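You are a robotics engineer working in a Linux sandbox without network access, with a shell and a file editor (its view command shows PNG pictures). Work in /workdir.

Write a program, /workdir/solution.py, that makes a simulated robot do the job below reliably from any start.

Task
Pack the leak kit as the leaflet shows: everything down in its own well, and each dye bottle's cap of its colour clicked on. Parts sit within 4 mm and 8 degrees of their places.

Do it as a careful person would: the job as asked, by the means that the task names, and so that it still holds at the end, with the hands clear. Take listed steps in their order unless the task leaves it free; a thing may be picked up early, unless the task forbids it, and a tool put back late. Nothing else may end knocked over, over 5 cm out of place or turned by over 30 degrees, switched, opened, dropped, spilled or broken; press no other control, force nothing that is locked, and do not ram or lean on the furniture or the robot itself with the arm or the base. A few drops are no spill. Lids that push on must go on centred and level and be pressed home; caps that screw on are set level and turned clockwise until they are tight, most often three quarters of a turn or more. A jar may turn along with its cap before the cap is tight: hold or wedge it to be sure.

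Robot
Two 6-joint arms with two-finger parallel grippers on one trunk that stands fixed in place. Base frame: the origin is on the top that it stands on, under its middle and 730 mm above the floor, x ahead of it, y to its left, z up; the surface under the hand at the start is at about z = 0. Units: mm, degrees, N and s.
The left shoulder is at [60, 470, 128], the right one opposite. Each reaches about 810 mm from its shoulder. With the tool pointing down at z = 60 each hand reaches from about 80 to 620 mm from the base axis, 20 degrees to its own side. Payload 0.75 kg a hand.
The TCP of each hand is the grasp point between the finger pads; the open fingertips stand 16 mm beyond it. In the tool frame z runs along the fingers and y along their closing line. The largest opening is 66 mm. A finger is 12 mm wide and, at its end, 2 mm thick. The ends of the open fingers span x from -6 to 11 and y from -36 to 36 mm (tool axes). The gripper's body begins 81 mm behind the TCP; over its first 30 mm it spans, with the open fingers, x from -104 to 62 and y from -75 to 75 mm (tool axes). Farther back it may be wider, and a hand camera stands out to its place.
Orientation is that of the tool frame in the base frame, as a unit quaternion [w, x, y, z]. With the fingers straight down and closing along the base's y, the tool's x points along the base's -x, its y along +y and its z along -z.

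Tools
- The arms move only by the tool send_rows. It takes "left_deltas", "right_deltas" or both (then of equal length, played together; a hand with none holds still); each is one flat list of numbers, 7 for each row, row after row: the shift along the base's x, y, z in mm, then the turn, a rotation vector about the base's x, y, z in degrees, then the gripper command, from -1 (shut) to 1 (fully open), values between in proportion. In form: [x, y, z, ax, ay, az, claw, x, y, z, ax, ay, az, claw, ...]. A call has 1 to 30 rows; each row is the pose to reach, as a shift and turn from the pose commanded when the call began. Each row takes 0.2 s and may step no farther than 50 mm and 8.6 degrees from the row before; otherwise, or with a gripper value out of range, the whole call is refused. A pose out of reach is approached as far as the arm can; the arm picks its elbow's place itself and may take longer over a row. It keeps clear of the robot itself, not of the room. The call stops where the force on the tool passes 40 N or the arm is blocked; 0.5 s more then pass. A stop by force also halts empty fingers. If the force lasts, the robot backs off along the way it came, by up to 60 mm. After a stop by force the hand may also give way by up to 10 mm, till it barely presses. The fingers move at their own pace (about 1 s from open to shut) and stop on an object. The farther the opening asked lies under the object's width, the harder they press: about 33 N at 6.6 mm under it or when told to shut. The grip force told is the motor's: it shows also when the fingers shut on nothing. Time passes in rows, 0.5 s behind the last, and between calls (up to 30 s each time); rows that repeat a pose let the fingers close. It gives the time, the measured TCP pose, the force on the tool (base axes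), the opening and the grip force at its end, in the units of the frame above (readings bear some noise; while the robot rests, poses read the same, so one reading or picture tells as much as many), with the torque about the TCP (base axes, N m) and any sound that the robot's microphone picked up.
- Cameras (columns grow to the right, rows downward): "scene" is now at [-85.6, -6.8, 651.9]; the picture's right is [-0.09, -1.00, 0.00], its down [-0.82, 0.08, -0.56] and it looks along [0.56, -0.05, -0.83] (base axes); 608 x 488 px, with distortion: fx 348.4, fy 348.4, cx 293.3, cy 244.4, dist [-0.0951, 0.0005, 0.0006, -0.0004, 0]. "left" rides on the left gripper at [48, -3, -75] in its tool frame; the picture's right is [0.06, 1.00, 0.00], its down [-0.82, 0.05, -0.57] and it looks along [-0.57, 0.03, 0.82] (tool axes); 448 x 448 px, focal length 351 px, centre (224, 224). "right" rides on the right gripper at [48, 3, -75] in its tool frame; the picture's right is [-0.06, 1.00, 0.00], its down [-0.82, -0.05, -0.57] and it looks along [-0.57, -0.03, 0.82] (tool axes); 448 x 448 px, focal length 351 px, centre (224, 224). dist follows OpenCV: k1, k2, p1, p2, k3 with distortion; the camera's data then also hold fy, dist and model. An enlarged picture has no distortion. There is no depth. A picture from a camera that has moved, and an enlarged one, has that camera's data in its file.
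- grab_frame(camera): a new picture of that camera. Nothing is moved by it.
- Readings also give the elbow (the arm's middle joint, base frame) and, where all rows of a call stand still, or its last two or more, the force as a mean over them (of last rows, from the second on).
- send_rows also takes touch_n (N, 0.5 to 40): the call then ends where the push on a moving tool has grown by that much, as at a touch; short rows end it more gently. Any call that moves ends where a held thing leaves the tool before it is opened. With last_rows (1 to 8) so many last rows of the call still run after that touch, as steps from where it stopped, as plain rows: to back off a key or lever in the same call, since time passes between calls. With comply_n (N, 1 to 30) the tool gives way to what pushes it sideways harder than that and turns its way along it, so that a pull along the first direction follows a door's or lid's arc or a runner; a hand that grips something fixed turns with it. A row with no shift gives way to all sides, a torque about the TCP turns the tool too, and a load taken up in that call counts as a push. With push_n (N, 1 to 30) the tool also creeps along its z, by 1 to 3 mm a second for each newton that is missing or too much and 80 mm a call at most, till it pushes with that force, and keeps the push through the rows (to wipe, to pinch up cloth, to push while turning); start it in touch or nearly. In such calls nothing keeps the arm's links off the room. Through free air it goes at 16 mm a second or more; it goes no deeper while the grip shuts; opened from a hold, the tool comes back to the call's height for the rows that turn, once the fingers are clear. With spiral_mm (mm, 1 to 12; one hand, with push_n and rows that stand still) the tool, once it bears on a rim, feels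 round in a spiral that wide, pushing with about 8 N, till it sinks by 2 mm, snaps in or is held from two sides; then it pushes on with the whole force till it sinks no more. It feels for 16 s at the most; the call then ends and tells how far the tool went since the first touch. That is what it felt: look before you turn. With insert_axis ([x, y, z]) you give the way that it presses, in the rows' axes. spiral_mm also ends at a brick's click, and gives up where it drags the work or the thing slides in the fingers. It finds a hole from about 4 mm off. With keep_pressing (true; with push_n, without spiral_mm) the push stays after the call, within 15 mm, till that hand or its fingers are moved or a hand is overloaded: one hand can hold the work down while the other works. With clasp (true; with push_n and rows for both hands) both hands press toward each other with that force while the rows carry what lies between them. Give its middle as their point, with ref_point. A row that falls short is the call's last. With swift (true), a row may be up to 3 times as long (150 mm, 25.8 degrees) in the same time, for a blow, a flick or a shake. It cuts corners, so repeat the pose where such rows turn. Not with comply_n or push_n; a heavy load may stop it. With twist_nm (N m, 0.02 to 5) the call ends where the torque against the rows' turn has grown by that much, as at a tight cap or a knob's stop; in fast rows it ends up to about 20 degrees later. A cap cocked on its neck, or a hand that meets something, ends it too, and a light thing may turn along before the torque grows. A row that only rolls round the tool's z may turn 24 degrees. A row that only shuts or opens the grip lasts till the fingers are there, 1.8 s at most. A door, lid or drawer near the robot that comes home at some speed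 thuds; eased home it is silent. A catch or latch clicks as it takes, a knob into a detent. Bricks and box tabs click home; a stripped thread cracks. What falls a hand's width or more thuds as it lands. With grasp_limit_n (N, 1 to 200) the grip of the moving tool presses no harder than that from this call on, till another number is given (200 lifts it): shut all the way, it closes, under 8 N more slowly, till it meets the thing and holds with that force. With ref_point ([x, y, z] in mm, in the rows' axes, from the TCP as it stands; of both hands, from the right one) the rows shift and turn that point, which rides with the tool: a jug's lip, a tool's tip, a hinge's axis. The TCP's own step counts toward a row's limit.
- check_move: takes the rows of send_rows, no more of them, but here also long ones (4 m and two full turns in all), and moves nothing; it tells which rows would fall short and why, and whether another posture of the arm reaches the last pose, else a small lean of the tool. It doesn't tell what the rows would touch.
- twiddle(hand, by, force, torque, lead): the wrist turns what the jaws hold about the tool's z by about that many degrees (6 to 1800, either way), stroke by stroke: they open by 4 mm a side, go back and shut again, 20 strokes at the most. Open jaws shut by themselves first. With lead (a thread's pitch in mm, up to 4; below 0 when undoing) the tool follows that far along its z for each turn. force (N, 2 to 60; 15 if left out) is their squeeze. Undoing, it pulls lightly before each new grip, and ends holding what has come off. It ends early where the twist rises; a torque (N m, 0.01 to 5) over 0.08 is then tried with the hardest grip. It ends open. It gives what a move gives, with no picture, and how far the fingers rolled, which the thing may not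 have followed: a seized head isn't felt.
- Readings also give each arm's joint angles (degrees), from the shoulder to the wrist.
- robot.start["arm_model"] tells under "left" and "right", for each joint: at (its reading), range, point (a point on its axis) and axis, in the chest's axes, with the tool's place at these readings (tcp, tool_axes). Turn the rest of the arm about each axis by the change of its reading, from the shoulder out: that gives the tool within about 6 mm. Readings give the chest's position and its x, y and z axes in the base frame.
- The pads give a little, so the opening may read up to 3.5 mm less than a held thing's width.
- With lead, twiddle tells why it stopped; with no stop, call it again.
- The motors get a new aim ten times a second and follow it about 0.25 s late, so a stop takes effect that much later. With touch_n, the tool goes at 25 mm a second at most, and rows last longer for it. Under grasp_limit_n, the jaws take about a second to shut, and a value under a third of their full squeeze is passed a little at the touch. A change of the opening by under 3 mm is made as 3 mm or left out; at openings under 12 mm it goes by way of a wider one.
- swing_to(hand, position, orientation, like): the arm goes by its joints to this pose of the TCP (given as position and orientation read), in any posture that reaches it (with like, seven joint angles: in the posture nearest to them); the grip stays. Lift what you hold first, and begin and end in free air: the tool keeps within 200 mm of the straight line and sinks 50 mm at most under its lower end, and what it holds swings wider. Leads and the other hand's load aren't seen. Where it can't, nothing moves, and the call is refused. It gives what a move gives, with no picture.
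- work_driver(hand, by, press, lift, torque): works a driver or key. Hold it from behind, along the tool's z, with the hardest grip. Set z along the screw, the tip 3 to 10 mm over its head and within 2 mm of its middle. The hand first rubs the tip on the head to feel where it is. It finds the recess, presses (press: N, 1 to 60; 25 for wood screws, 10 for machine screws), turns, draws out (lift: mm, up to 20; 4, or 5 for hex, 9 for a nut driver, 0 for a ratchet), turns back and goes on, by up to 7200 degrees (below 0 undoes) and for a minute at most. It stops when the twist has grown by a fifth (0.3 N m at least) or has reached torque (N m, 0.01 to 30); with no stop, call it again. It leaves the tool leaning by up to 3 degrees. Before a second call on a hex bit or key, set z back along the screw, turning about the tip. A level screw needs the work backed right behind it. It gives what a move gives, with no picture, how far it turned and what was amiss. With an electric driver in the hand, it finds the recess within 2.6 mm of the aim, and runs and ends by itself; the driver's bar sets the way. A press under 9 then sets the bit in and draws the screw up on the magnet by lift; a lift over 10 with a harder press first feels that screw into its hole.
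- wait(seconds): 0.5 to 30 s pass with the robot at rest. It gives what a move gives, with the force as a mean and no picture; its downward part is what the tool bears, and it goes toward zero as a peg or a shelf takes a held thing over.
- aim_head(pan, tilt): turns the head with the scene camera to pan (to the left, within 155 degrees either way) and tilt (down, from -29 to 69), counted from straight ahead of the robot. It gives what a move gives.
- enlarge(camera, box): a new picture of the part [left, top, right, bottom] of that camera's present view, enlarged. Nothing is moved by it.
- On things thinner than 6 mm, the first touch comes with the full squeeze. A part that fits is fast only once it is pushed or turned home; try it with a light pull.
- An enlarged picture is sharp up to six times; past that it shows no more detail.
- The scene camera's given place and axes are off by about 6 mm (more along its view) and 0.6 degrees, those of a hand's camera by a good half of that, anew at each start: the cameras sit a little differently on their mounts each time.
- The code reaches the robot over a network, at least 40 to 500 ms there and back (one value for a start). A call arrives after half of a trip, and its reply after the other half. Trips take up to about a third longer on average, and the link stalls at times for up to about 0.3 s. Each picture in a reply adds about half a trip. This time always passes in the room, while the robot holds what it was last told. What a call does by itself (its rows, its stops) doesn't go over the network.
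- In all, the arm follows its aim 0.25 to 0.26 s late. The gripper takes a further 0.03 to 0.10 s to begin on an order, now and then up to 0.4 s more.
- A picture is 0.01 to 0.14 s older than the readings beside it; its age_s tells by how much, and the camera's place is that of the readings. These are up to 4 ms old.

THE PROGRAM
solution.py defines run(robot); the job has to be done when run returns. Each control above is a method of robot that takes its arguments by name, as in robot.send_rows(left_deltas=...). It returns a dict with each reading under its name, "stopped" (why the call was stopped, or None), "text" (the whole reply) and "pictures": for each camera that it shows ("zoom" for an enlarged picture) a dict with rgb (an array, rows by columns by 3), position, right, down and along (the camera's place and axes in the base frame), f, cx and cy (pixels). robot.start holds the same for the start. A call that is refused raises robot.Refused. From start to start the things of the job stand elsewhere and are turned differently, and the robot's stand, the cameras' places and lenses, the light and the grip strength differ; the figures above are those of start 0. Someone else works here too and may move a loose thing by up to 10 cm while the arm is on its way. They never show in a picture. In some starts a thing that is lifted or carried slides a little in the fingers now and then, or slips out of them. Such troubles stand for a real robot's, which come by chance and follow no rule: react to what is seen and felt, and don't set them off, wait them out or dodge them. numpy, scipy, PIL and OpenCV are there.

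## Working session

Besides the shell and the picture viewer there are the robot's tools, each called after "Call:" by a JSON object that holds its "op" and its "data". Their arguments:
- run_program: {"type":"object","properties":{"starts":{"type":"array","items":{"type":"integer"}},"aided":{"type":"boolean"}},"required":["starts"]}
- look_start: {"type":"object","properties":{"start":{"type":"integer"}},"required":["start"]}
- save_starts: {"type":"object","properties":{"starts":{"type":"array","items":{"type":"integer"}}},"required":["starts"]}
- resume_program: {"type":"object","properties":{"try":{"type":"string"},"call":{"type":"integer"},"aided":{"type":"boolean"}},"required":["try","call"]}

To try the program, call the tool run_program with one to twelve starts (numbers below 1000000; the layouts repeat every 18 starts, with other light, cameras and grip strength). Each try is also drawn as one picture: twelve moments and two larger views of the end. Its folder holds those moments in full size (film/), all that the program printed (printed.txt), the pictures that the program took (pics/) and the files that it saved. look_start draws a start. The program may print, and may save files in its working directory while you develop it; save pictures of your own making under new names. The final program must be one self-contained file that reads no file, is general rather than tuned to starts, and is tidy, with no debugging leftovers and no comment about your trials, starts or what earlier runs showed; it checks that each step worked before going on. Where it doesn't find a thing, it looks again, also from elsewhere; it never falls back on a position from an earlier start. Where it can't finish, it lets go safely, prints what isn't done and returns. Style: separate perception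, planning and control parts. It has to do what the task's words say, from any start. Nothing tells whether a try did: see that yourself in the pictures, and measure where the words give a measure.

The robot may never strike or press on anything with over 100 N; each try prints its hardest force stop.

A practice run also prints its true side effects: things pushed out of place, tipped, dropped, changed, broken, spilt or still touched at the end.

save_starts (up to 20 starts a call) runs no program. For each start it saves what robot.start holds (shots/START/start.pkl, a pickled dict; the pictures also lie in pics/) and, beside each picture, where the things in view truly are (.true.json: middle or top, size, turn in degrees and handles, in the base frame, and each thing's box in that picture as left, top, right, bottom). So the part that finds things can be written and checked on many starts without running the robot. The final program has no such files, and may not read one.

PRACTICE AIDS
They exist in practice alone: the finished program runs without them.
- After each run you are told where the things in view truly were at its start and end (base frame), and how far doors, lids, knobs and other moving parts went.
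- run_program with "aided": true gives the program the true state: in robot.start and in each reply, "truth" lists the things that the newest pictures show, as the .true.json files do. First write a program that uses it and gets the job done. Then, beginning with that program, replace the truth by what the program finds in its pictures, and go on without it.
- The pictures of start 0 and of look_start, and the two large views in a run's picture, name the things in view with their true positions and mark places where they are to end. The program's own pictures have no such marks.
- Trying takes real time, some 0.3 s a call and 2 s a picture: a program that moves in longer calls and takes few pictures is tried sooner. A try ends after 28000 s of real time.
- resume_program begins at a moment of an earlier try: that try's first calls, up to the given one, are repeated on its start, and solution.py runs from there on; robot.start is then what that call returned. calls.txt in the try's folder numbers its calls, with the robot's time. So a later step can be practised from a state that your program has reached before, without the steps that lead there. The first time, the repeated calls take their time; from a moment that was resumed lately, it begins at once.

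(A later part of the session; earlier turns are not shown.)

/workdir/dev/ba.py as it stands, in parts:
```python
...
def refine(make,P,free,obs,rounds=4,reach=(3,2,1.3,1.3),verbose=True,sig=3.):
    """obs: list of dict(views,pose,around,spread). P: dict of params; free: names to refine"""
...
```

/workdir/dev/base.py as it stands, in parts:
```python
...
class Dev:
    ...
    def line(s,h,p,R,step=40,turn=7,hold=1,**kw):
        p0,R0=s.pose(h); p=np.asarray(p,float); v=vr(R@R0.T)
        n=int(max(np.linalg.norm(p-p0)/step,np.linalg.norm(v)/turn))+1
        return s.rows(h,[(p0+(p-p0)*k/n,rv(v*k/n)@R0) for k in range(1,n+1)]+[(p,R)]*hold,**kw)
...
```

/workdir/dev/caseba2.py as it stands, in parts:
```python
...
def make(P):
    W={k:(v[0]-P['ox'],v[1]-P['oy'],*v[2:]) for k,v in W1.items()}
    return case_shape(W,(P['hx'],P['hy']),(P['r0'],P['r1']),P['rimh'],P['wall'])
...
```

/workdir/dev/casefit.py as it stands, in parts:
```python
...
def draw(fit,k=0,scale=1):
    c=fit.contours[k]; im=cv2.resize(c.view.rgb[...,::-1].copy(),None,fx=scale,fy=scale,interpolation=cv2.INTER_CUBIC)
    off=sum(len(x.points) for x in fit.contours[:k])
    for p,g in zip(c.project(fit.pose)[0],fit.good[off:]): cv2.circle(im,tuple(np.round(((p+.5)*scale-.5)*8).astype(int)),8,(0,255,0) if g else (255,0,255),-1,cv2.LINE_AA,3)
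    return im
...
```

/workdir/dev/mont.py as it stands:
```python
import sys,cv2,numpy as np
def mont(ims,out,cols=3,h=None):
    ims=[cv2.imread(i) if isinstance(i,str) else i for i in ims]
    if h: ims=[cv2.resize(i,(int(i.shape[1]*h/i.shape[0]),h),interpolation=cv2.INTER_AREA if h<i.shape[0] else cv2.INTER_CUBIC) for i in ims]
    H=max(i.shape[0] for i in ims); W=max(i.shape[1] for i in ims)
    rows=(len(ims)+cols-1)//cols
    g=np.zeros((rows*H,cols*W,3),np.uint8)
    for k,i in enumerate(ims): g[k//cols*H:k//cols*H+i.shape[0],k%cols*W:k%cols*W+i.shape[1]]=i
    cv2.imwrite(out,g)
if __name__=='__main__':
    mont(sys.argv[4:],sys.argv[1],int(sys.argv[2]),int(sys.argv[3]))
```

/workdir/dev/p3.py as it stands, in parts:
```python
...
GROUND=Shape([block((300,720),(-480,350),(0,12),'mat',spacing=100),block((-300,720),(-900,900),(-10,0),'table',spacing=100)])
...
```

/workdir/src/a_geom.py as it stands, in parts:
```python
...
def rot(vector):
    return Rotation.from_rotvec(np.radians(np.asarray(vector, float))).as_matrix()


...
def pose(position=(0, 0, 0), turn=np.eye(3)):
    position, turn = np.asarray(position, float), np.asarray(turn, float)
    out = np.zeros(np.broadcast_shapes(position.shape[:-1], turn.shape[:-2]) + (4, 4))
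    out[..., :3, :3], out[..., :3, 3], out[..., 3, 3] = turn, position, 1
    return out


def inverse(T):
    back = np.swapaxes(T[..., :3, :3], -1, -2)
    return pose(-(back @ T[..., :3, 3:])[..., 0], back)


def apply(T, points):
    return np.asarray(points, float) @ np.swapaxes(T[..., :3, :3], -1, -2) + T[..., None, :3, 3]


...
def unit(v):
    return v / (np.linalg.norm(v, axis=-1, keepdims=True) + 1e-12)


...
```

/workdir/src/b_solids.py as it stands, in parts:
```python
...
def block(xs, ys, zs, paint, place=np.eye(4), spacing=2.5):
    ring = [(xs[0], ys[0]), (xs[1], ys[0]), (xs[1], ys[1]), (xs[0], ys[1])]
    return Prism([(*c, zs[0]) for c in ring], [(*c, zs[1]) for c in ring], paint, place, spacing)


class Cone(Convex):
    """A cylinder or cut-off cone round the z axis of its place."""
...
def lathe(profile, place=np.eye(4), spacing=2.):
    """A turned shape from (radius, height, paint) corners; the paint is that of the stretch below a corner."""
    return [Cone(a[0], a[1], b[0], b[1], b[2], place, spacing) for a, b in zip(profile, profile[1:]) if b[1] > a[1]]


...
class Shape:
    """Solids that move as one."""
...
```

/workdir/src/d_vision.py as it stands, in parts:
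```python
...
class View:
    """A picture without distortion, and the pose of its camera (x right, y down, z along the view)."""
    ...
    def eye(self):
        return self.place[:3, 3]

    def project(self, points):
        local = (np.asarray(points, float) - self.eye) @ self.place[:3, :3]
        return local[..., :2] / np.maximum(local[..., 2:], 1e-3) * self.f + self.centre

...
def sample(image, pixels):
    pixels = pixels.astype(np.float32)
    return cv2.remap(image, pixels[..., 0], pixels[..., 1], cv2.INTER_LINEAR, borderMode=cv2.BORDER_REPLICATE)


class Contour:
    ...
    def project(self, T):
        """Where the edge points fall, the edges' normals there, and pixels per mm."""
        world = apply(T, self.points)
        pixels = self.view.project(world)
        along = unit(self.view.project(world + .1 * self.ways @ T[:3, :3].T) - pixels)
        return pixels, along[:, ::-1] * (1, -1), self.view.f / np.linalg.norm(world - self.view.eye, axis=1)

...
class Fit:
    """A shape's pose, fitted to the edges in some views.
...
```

View /workdir/tmp/a.png

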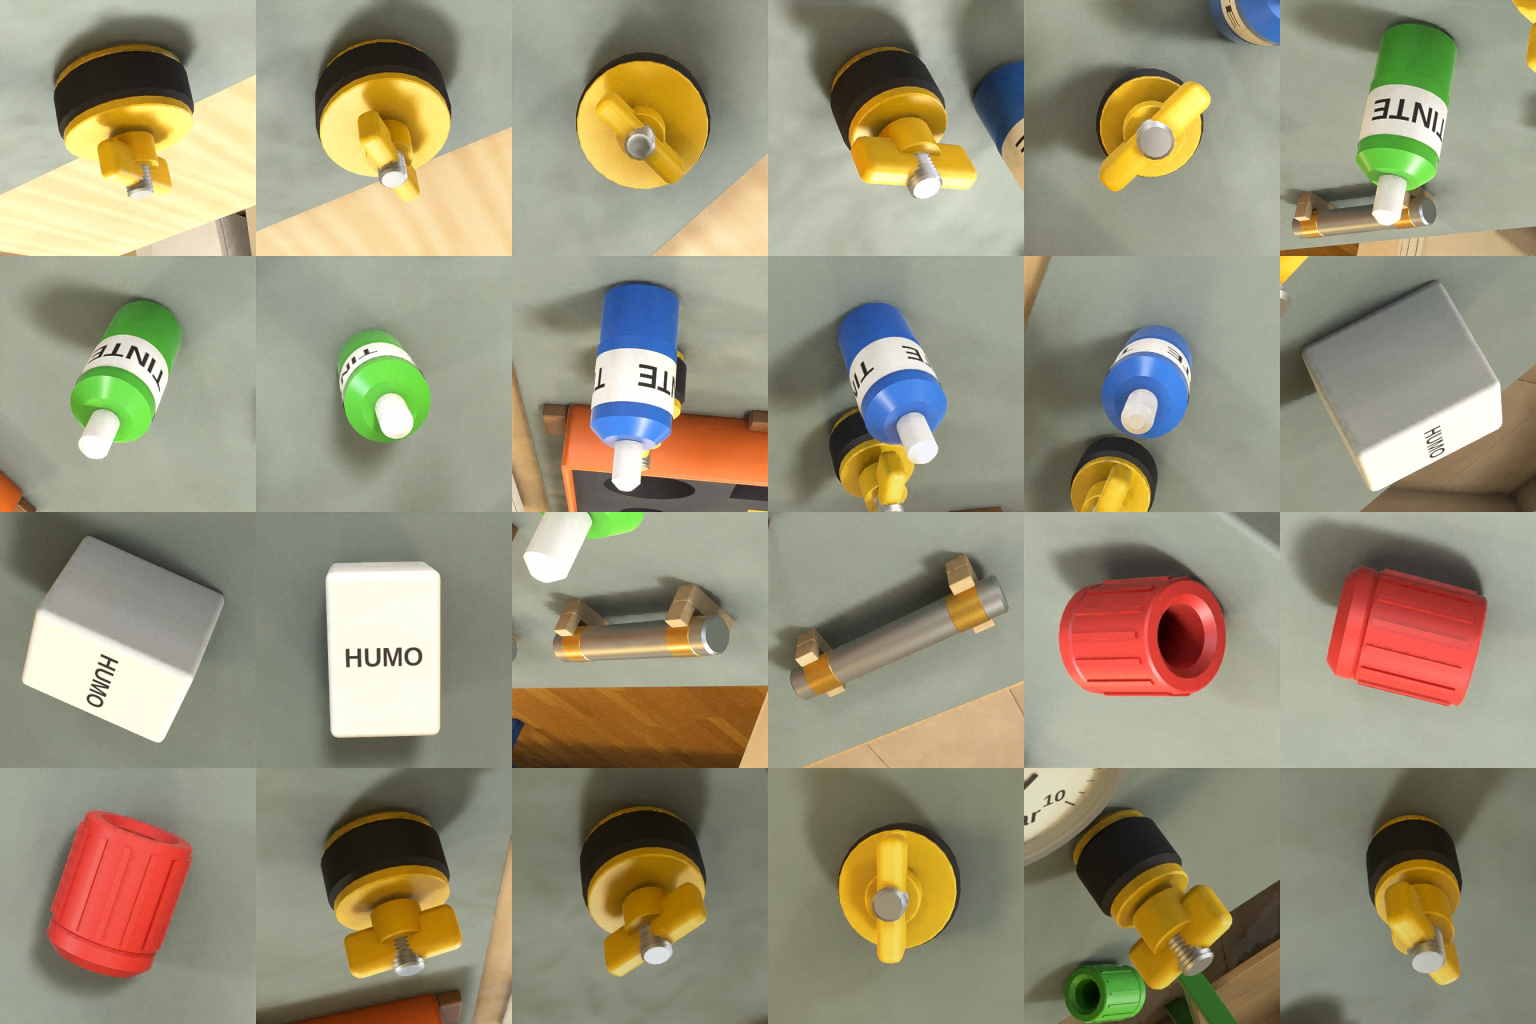

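View /workdir/tmp/b.png

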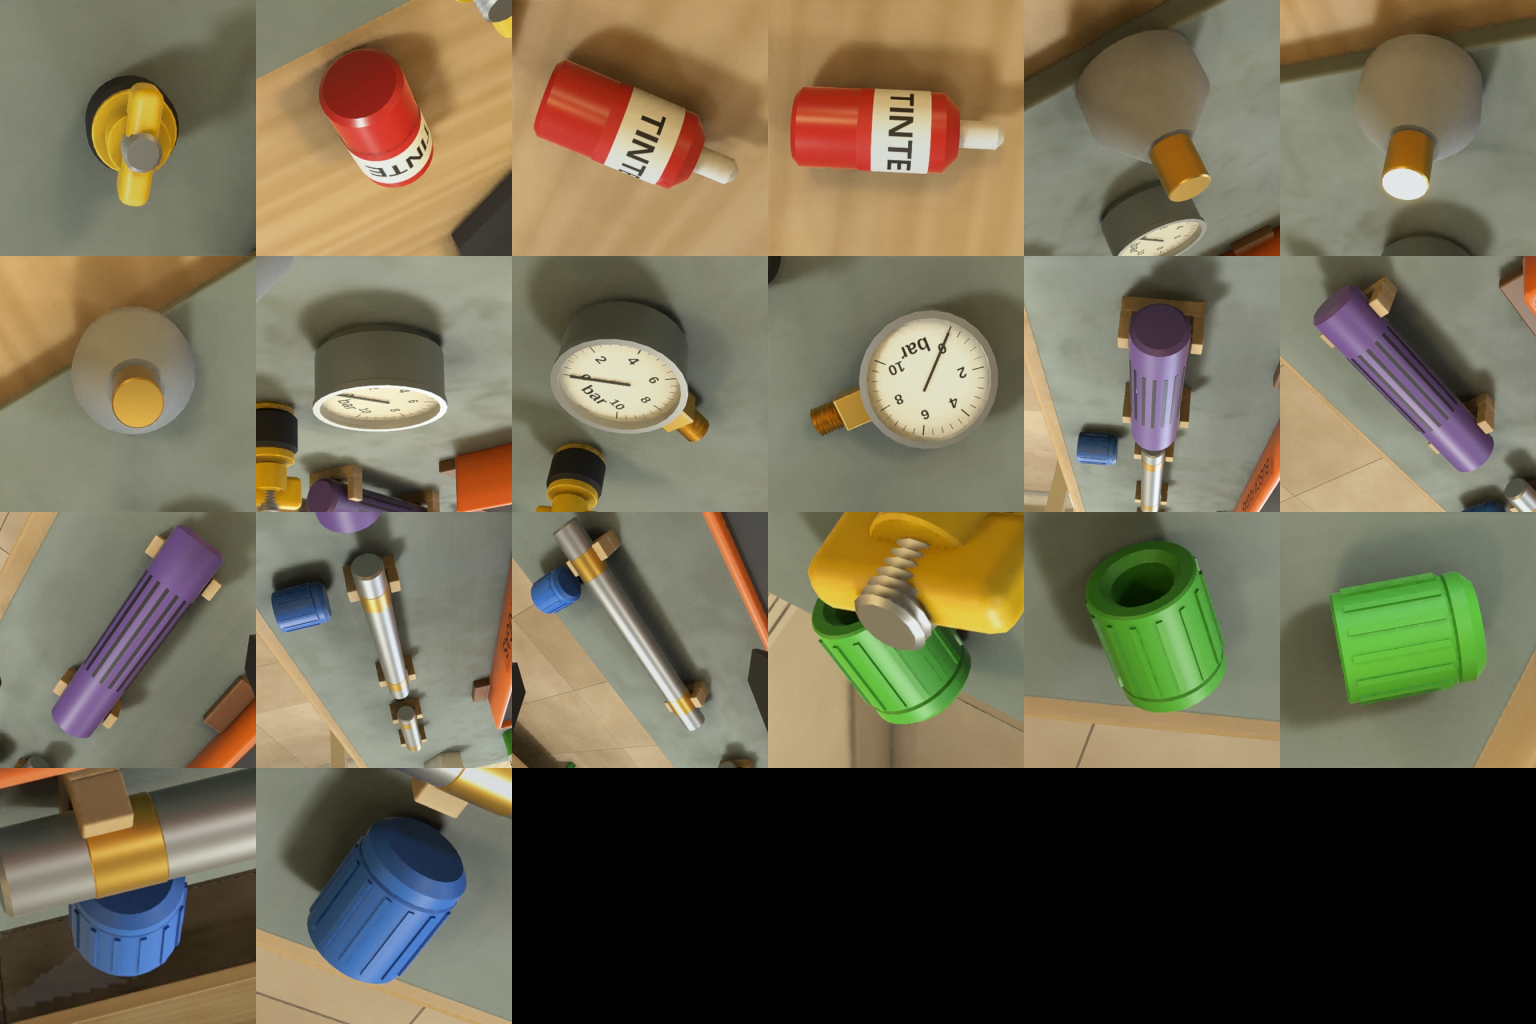

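```bash
cd /workdir; cat > dev/shapes.py <<'E'
import sys; sys.path.insert(0,'/workdir/dev')
from casefit import *
exec(open('/workdir/dev/ba.py').read())
LOG={s:pickle.load(open(f'/workdir/runs/009_start{s}/log.pkl','rb')) for s in (0,18)}
def groups(name):
    G={}
    for s,L in LOG.items():
        for x in L:
            if x['tag']=='thing' and x['thing']['name']==name: G.setdefault((s,tuple(x['thing']['centre'])),[]).append(x)
    return G
def ortho(x,ax,span=45,ppm=8):
    """resample a view on the vertical plane through the thing's centre that faces the camera; mm grid"""
    v=View(x['pic'],x['cam']); c=np.array(x['thing']['centre']); d=unit(c-v.eye)
    if ax is None: ax=Z
    u=unit(np.cross(d,ax)); g=np.arange(-span*ppm,span*ppm)/ppm
    P=c+g[None,:,None]*u-g[:,None,None]*ax
    im=sample(v.rgb,v.project(P))[...,::-1].copy()
    for k in range(-span,span,10):
        k=k//10*10
        p=int((k+span)*ppm); cv2.line(im,(0,p),(im.shape[1],p),(255,255,255),1); cv2.line(im,(p,0),(p,im.shape[0]),(255,255,255),1)
    return im
if __name__=='__main__':
    ims=[]
    for n in ('widest drain bung','narrowest drain bung','sniffer bell','pressure gauge','dye bottle','narrow drain bung'):
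        x=list(groups(n).values())[0][0]; ims.append(ortho(x,None,40,6))
    mont(ims,'tmp/a.png',3)
E
python3 dev/shapes.py
```

```text
(no output)
```

View /workdir/tmp/a.png

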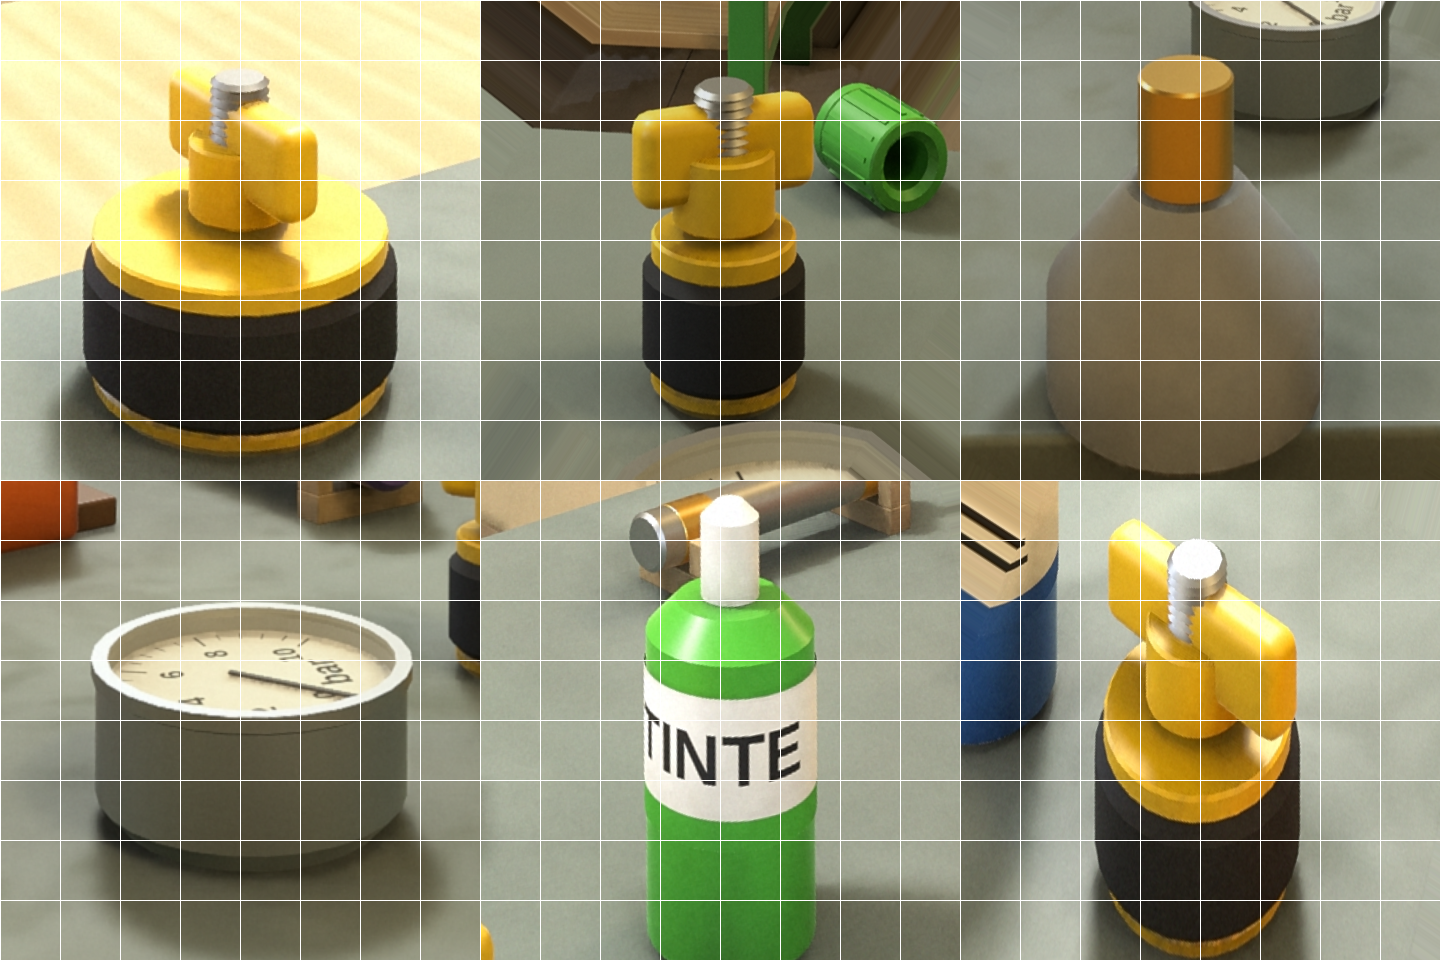

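```bash
cd /workdir; cat > dev/shapefit.py <<'E'
from shapes import *
ALONG_X=pose(turn=rot([0,90,0]))
def bung(P):
    R=P['R']; r=R-P['in']
    return Shape(lathe([(r,0,0),(r,P['z1'],'yellow'),(R-P['ch'],P['z1'],0),(R,P['z1']+P['cz'],'rubber'),(R,P['z2']-P['cz'],'rubber'),(R-P['ch'],P['z2'],'rubber'),
      (r,P['z2'],0),(r,P['z3'],'yellow'),(P['hr'],P['z3'],0),(P['hr'],P['z4'],'yellow'),(P['br'],P['z4'],0),(P['br'],P['top'],'steel')])+
      [block((-P['wl'],P['wl']),(-P['wt'],P['wt']),(P['w0'],P['w1']),'yellow')])
def bottle(P,c='green'):
    return Shape(lathe([(P['r0'],0,0),(P['R'],P['z0'],c),(P['R'],P['l0'],c),(P['R'],P['l1'],'white'),(P['R'],P['z2'],c),(P['r3'],P['z3'],c),(P['nr'],P['z3'],0),(P['nr'],P['z4'],'white'),(P['tr'],P['top'],'white')]))
def bell(P):
    return Shape(lathe([(P['r0'],0,0),(P['R'],P['z1'],'grey'),(P['R2'],P['z2'],'grey'),(P['r3'],P['z3'],'grey'),(P['nr'],P['z3'],0),(P['nr'],P['top'],'brass')]))
def gauge(P):
    return Shape(lathe([(P['R'],0,0),(P['R'],P['h'],'steel'),(P['fr'],P['h']-1,0),(P['fr'],P['h']+.05,'white')])+[block((20,P['s1']),(-P['sw'],P['sw']),(P['sz']-P['sw'],P['sz']+P['sw']),'brass'),
       Cone(P['tr'],P['s1'],P['tr'],P['s2'],'brass',pose([0,0,P['sz']])@ALONG_X)])
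def pack(P): return Shape([block((-P['a'],P['a']),(-P['b'],P['b']),(0,P['h']),'white')])
def torch(P): return Shape(lathe([(P['R']-P['c'],-P['L'],0),(P['R'],-P['L']+P['c'],'purple'),(P['R'],P['L']-P['c'],'purple'),(P['R']-P['c'],P['L'],'purple')],ALONG_X))
def rod(P): return Shape(lathe([(P['R'],-P['L'],0),(P['R'],-P['b1'],'steel'),(P['R'],-P['b0'],'brass'),(P['R'],P['b0'],'steel'),(P['R'],P['b1'],'brass'),(P['R'],P['L'],'steel')],ALONG_X))
def cap(P,c='red'): return Shape(lathe([(P['R'],0,0),(P['R'],P['z1'],c),(P['r2'],P['top'],c)])+lathe([(P['br'],-.05,0),(P['br'],1,'rubber')]))
def colour(x):
    m=x['pic']['rgb'][200:250,200:250].reshape(-1,3).astype(float); m=m[np.ptp(m,axis=1)>50].mean(0); return ['red','green','blue'][int(np.argmax(m))]
def run(name,make,P,fixed,place,show,only=None):
    obs=[]
    for key,xs in groups(name).items():
        if only and not only(xs): continue
        vs=[View(x['pic'],x['cam']) for x in xs]; t=xs[0]['thing']; best=None
        for T in place(t):
            f=Fit(vs,make(P),T,[(GROUND,np.eye(4))],[3,3,3,2,2,10],reach=4)
            if best is None or f.quality>best.quality: best=f
        for v in vs: obs.append(dict(views=[v],pose=best.pose,around=[(GROUND,np.eye(4))],spread=[1.,1,1,1,1,3]))
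    P=refine(make,P,[k for k in P if k not in fixed],obs,verbose=True,sig=2)
    show+= [draw(o['fit']) for o in obs[:3]]
    return P
stand=lambda t:[pose(np.array(t['centre'])-[0,0,t['size'][2]/2],rot([0,0,t['yaw']]))]
if __name__=='__main__':
  show=[]
  if sys.argv[1]=='bung':
    for n,R,wl in(('widest drain bung',26,19),('wide drain bung',21,19),('narrow drain bung',17,19),('narrowest drain bung',13.5,15.5)):
        print(n); run(n,bung,dict(R=R,ch=2,cz=2,z1=3,z2=23,z3=27,hr=8.5,z4=39,br=4.8,top=50,wl=wl,wt=3.6,w0=33,w1=47,**{'in':1.5}),['R','top'],stand,show)
  else:
    run('dye bottle',bottle,dict(r0=12.5,z0=1.5,R=14,l0=26,l1=46,z2=51,r3=8,z3=57,nr=4.8,z4=69,tr=2.5,top=72),['top'],stand,show,lambda xs:colour(xs[1])=='green')
    run('sniffer bell',bell,dict(r0=19,R=23,z1=8,R2=23,z2=20,r3=9,z3=34,nr=7.7,top=52),['top','R'],stand,show)
    run('pressure gauge',gauge,dict(R=25.3,h=25,fr=22.5,s1=39,sw=7,sz=11,tr=6.5,s2=51),['h'],lambda t:[stand(t)[0]@pose(turn=rot([0,0,a]))@pose([-13,0,0]) for a in(0,180)],show)
    run('smoke pellet pack',pack,dict(a=14,b=21,h=36),['h'],stand,show)
    mid=lambda t:[pose(t['centre'],rot([0,0,t['yaw']]))]
    run('purple torch',torch,dict(R=12,L=52,c=1.5),['L'],mid,show)
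    run('long listening rod',rod,dict(R=7,L=66,b0=44,b1=56),['L'],mid,show)
    run('short listening rod',rod,dict(R=7,L=44,b0=24,b1=36),['L'],mid,show)
    run('bottle cap',cap,dict(R=9.5,z1=22,r2=7.5,top=24,br=5),['top'],lambda t:[pose(t['centre'],rot([0,0,t['yaw']+a]))@ALONG_X@pose([0,0,-12]) for a in(0,90,180,270)],show,lambda xs:colour(xs[1])=='red')
  mont(show,'tmp/a.png',6,300)
E
cd /workdir; python3 dev/shapefit.py bung | grep -v round; cp tmp/a.png tmp/b.png; python3 dev/shapefit.py rest | grep -v "round [012]"
```

```text
widest drain bung
ch=1.41 cz=1.76 z1=2.90 z2=22.10 z3=23.81 hr=8.50? z4=39.24 br=4.72 wl=18.33 wt=3.36 w0=31.29? w1=45.62 in=1.39
wide drain bung
ch=1.37 cz=2.06 z1=2.71 z2=22.50 z3=24.68 hr=8.16? z4=40.10 br=4.84 wl=18.53 wt=3.50 w0=32.00? w1=45.53 in=1.39
narrow drain bung
ch=1.40 cz=2.14 z1=2.54 z2=22.41 z3=24.67? hr=8.50? z4=40.85? br=4.91 wl=18.33 wt=3.12 w0=32.36? w1=46.79? in=1.40
narrowest drain bung
ch=1.42 cz=2.12 z1=2.77 z2=22.49 z3=25.16 hr=8.47 z4=39.76? br=4.84 wl=14.72 wt=3.43 w0=33.08 w1=46.44 in=1.44
round 3 q 0.964 min 0.89 med err 0.061 max step 0.13
r0=12.66? z0=1.29 R=14.12 l0=26.00 l1=45.47 z2=50.36 r3=8.43 z3=56.29 nr=4.88 z4=69.42 tr=2.35
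round 3 q 0.431 min 0.24 med err 0.176 max step 1.30
r0=20.42? z1=4.17? R2=23.08 z2=18.32? r3=10.40? z3=34.00? nr=7.90
round 3 q 0.393 min 0.24 med err 0.400 max step 0.43
R=25.33 fr=22.53 s1=39.33? sw=6.62 sz=10.02? tr=6.07 s2=51.35?
round 3 q 0.819 min 0.67 med err 0.057 max step 0.06
a=13.85 b=20.62
round 3 q 0.745 min 0.69 med err 0.134 max step 0.04
R=11.91 c=1.26
round 3 q 0.323 min 0.20 med err 0.292 max step 0.02
R=7.13 b0=44.00? b1=56.00?
round 3 q 0.392 min 0.38 med err 0.363 max step 0.02
R=7.14 b0=24.00? b1=36.00?
round 3 q 0.853 min 0.62 med err 0.098 max step 0.30
R=9.70 z1=21.74 r2=7.64 br=6.89?
```

View /workdir/tmp/a.png

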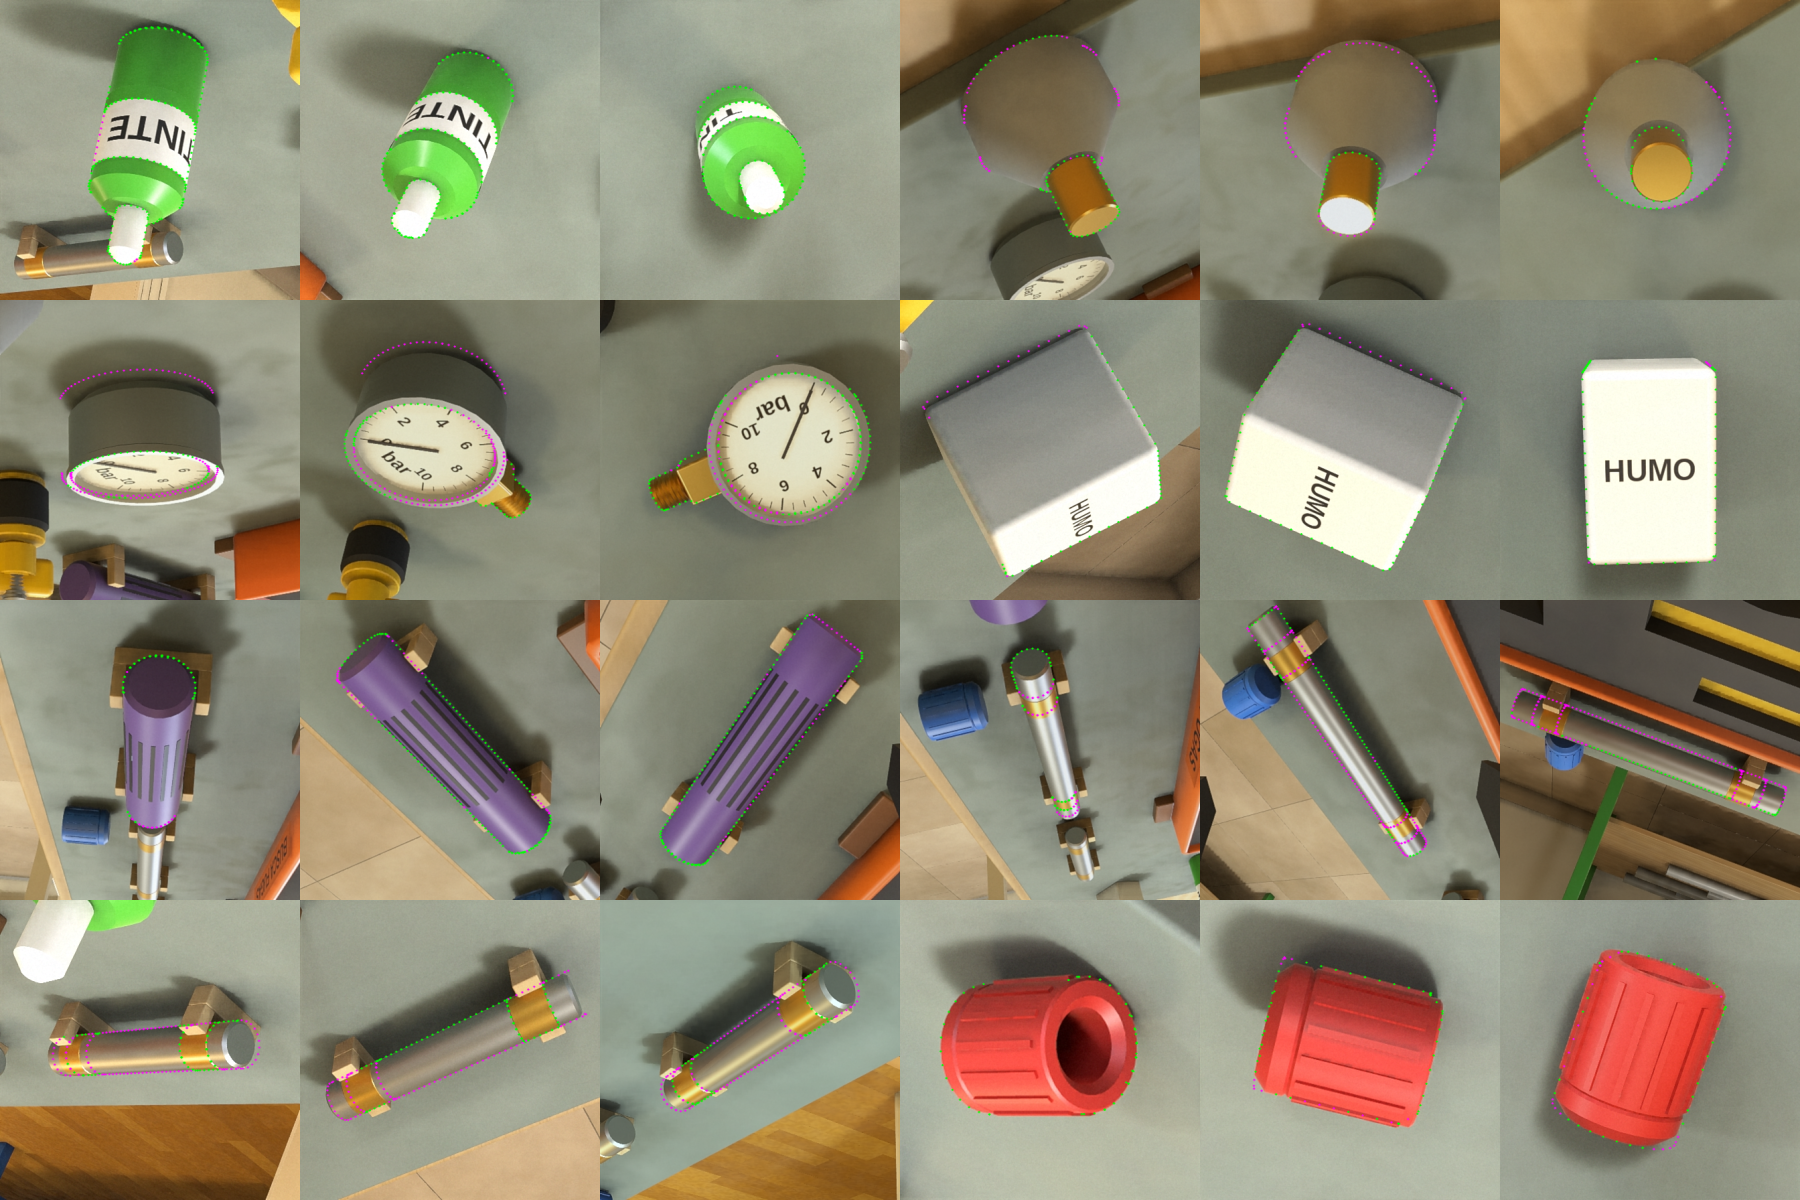

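```bash
cd /workdir; cat > tmp/g.py <<'E'
import sys; sys.path.insert(0,'/workdir/dev')
from shapes import *
L=LOG[0]
mont([x['pic']['rgb'][...,::-1] for x in L if x['tag']=='hand']+[x['pic']['rgb'][...,::-1] for x in L if x['tag']=='handscene'],'tmp/a.png',4,400)
mont([x['pic']['rgb'][...,::-1] for x in L if x['tag']=='finger'][:5]+[x['pic']['rgb'][...,::-1] for x in L if x['tag']=='fingerzoom'][2:3],'tmp/b.png',3,448)
for x in L:
    if x['tag']=='hand': print(x['w'],x['other'][:3,3],x['other'][:3,1],x['cam'][:3,3])
E
python3 tmp/g.py
```

```text
66.0 [380.15 119.43 150.85] [ 0.  1. -0.] [ 396.43 -217.69  233.66]
66.0 [380.79 119.06 149.94] [-1.    0.   -0.01] [ 396.43 -217.69  233.66]
20.3 [378.97 120.35 147.43] [-1. -0.  0.] [ 396.43 -217.69  233.66]
20.3 [380.86 119.92 153.39] [-0.  1. -0.] [ 396.43 -217.69  233.66]
20.3 [379.99 120.2  149.6 ] [1. 0. 0.] [ 396.43 -217.69  233.66]
20.3 [379.6  118.2  152.06] [-0.7   0.71 -0.01] [ 396.43 -217.69  233.66]
```

View /workdir/tmp/a.png

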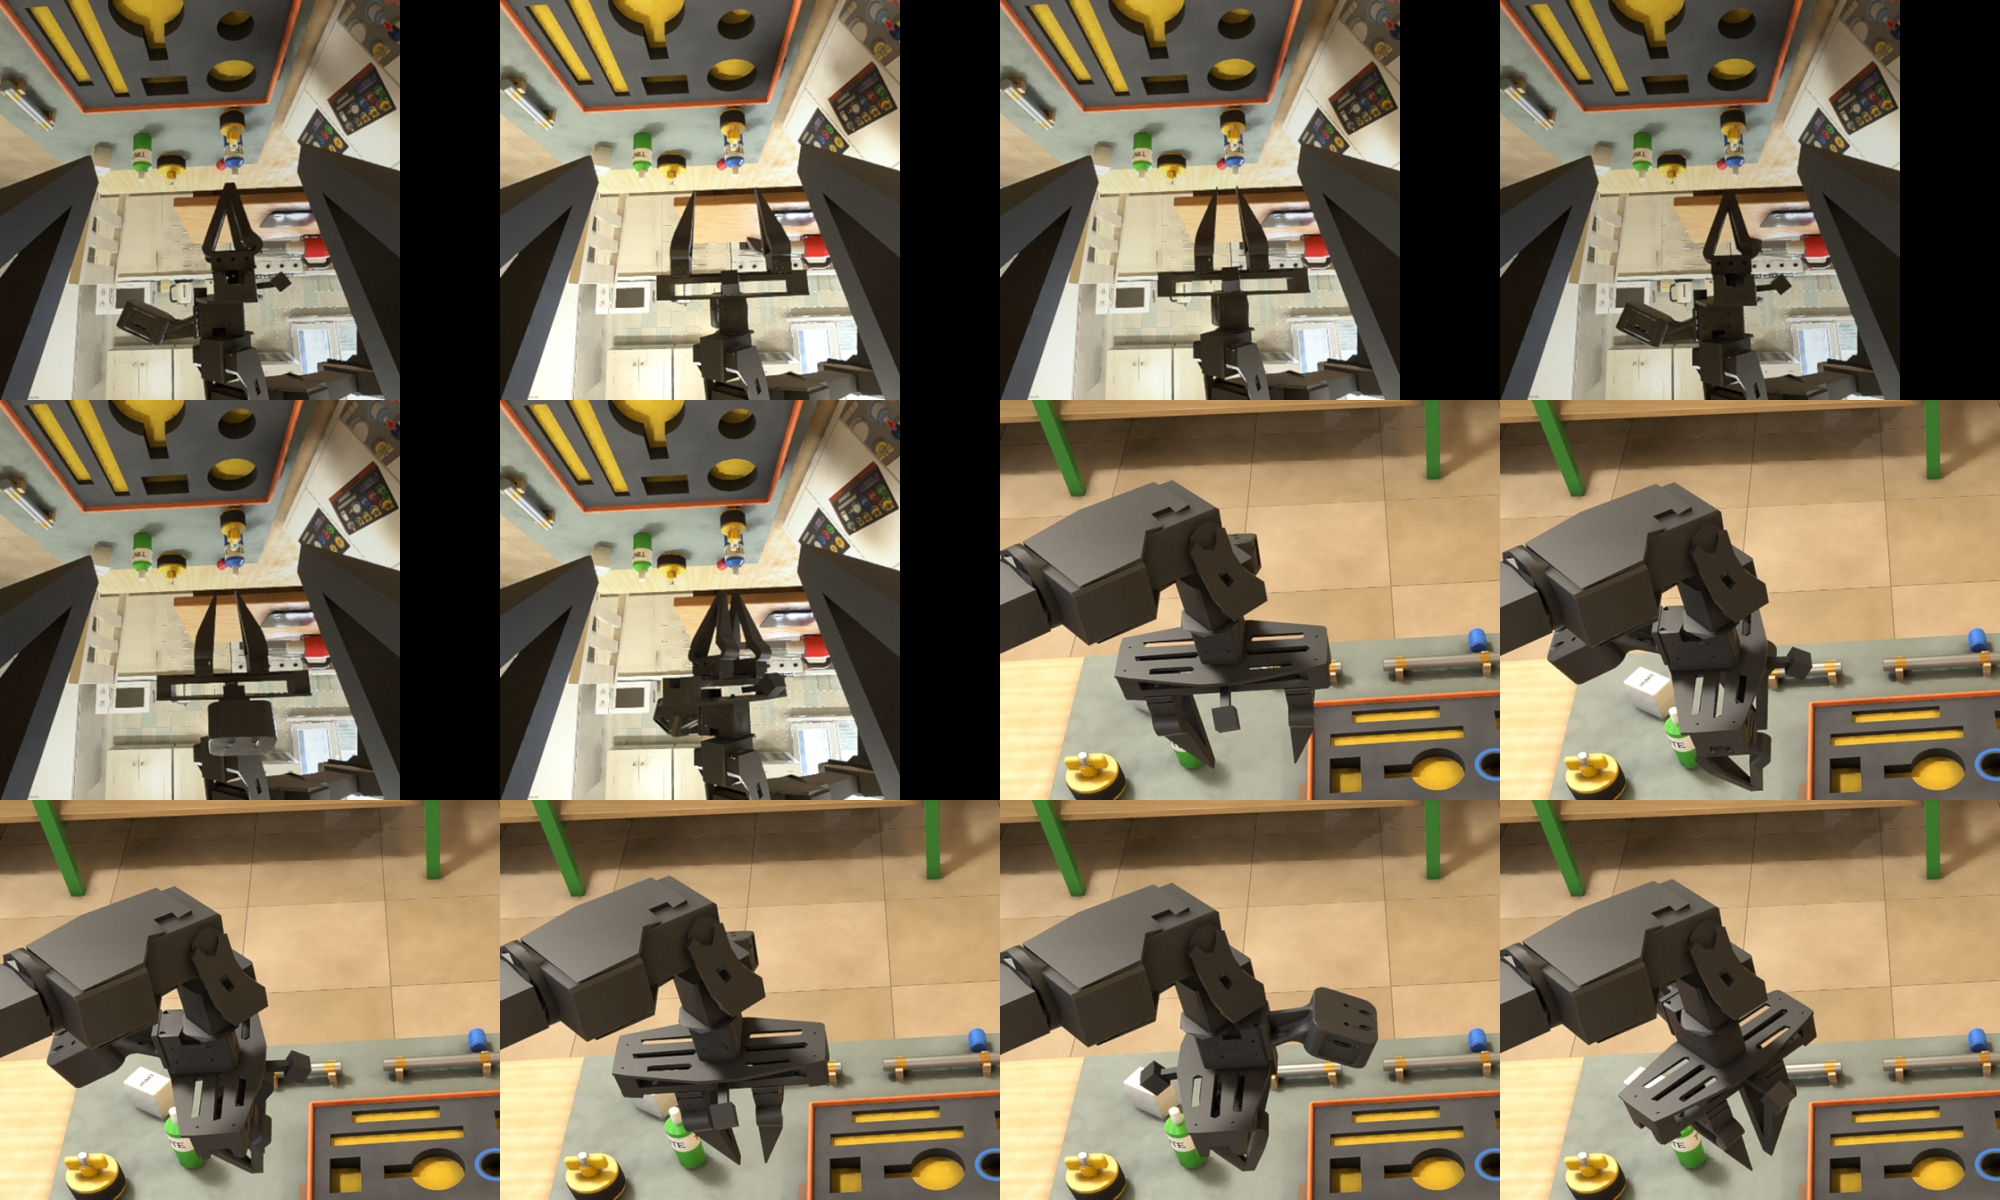

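View /workdir/tmp/b.png

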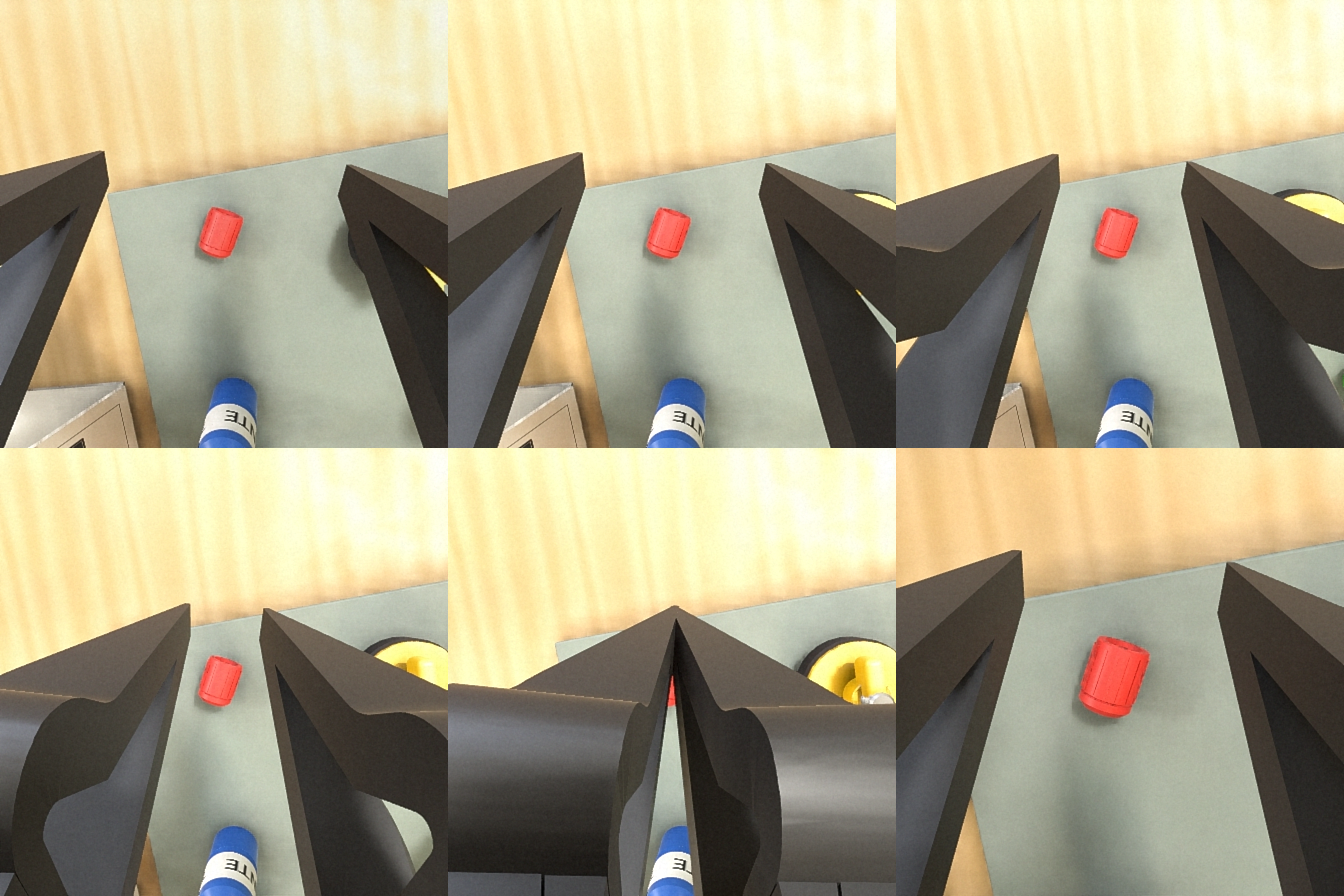

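```bash
cd /workdir; cat > tmp/g.py <<'E'
import sys; sys.path.insert(0,'/workdir/dev')
from shapes import *
H=[x for x in LOG[0] if x['tag']=='hand']; ims=[]
for k,ax in((0,0),(1,1),(2,1)):
    x=H[k]; v=View(x['pic'],x['cam']); T=x['other']; ppm=3
    a=np.arange(-120*ppm,100*ppm)/ppm; z=np.arange(-220*ppm,30*ppm)/ppm
    P=np.zeros((len(z),len(a),3)); P[...,ax]=a[None]; P[...,2]=z[:,None]
    im=sample(v.rgb,v.project(P@T[:3,:3].T+T[:3,3]))[...,::-1].copy(); im=(255*(im/255.)**.6).astype(np.uint8)
    for g in range(-220,120,20):
        c=(0,0,255) if g==0 else (255,160,0)
        cv2.line(im,((g+120)*ppm,0),((g+120)*ppm,2000),c,1); cv2.line(im,(0,(g+220)*ppm),(2000,(g+220)*ppm),c,1)
    ims.append(im); print(apply(inverse(T),[v.eye]))
mont(ims,'tmp/a.png',3)
E
python3 tmp/g.py
```

```text
[[ -17.95 -337.29  -81.8 ]]
[[336.69 -17.73 -83.56]]
[[337.84 -15.57 -87.39]]
```

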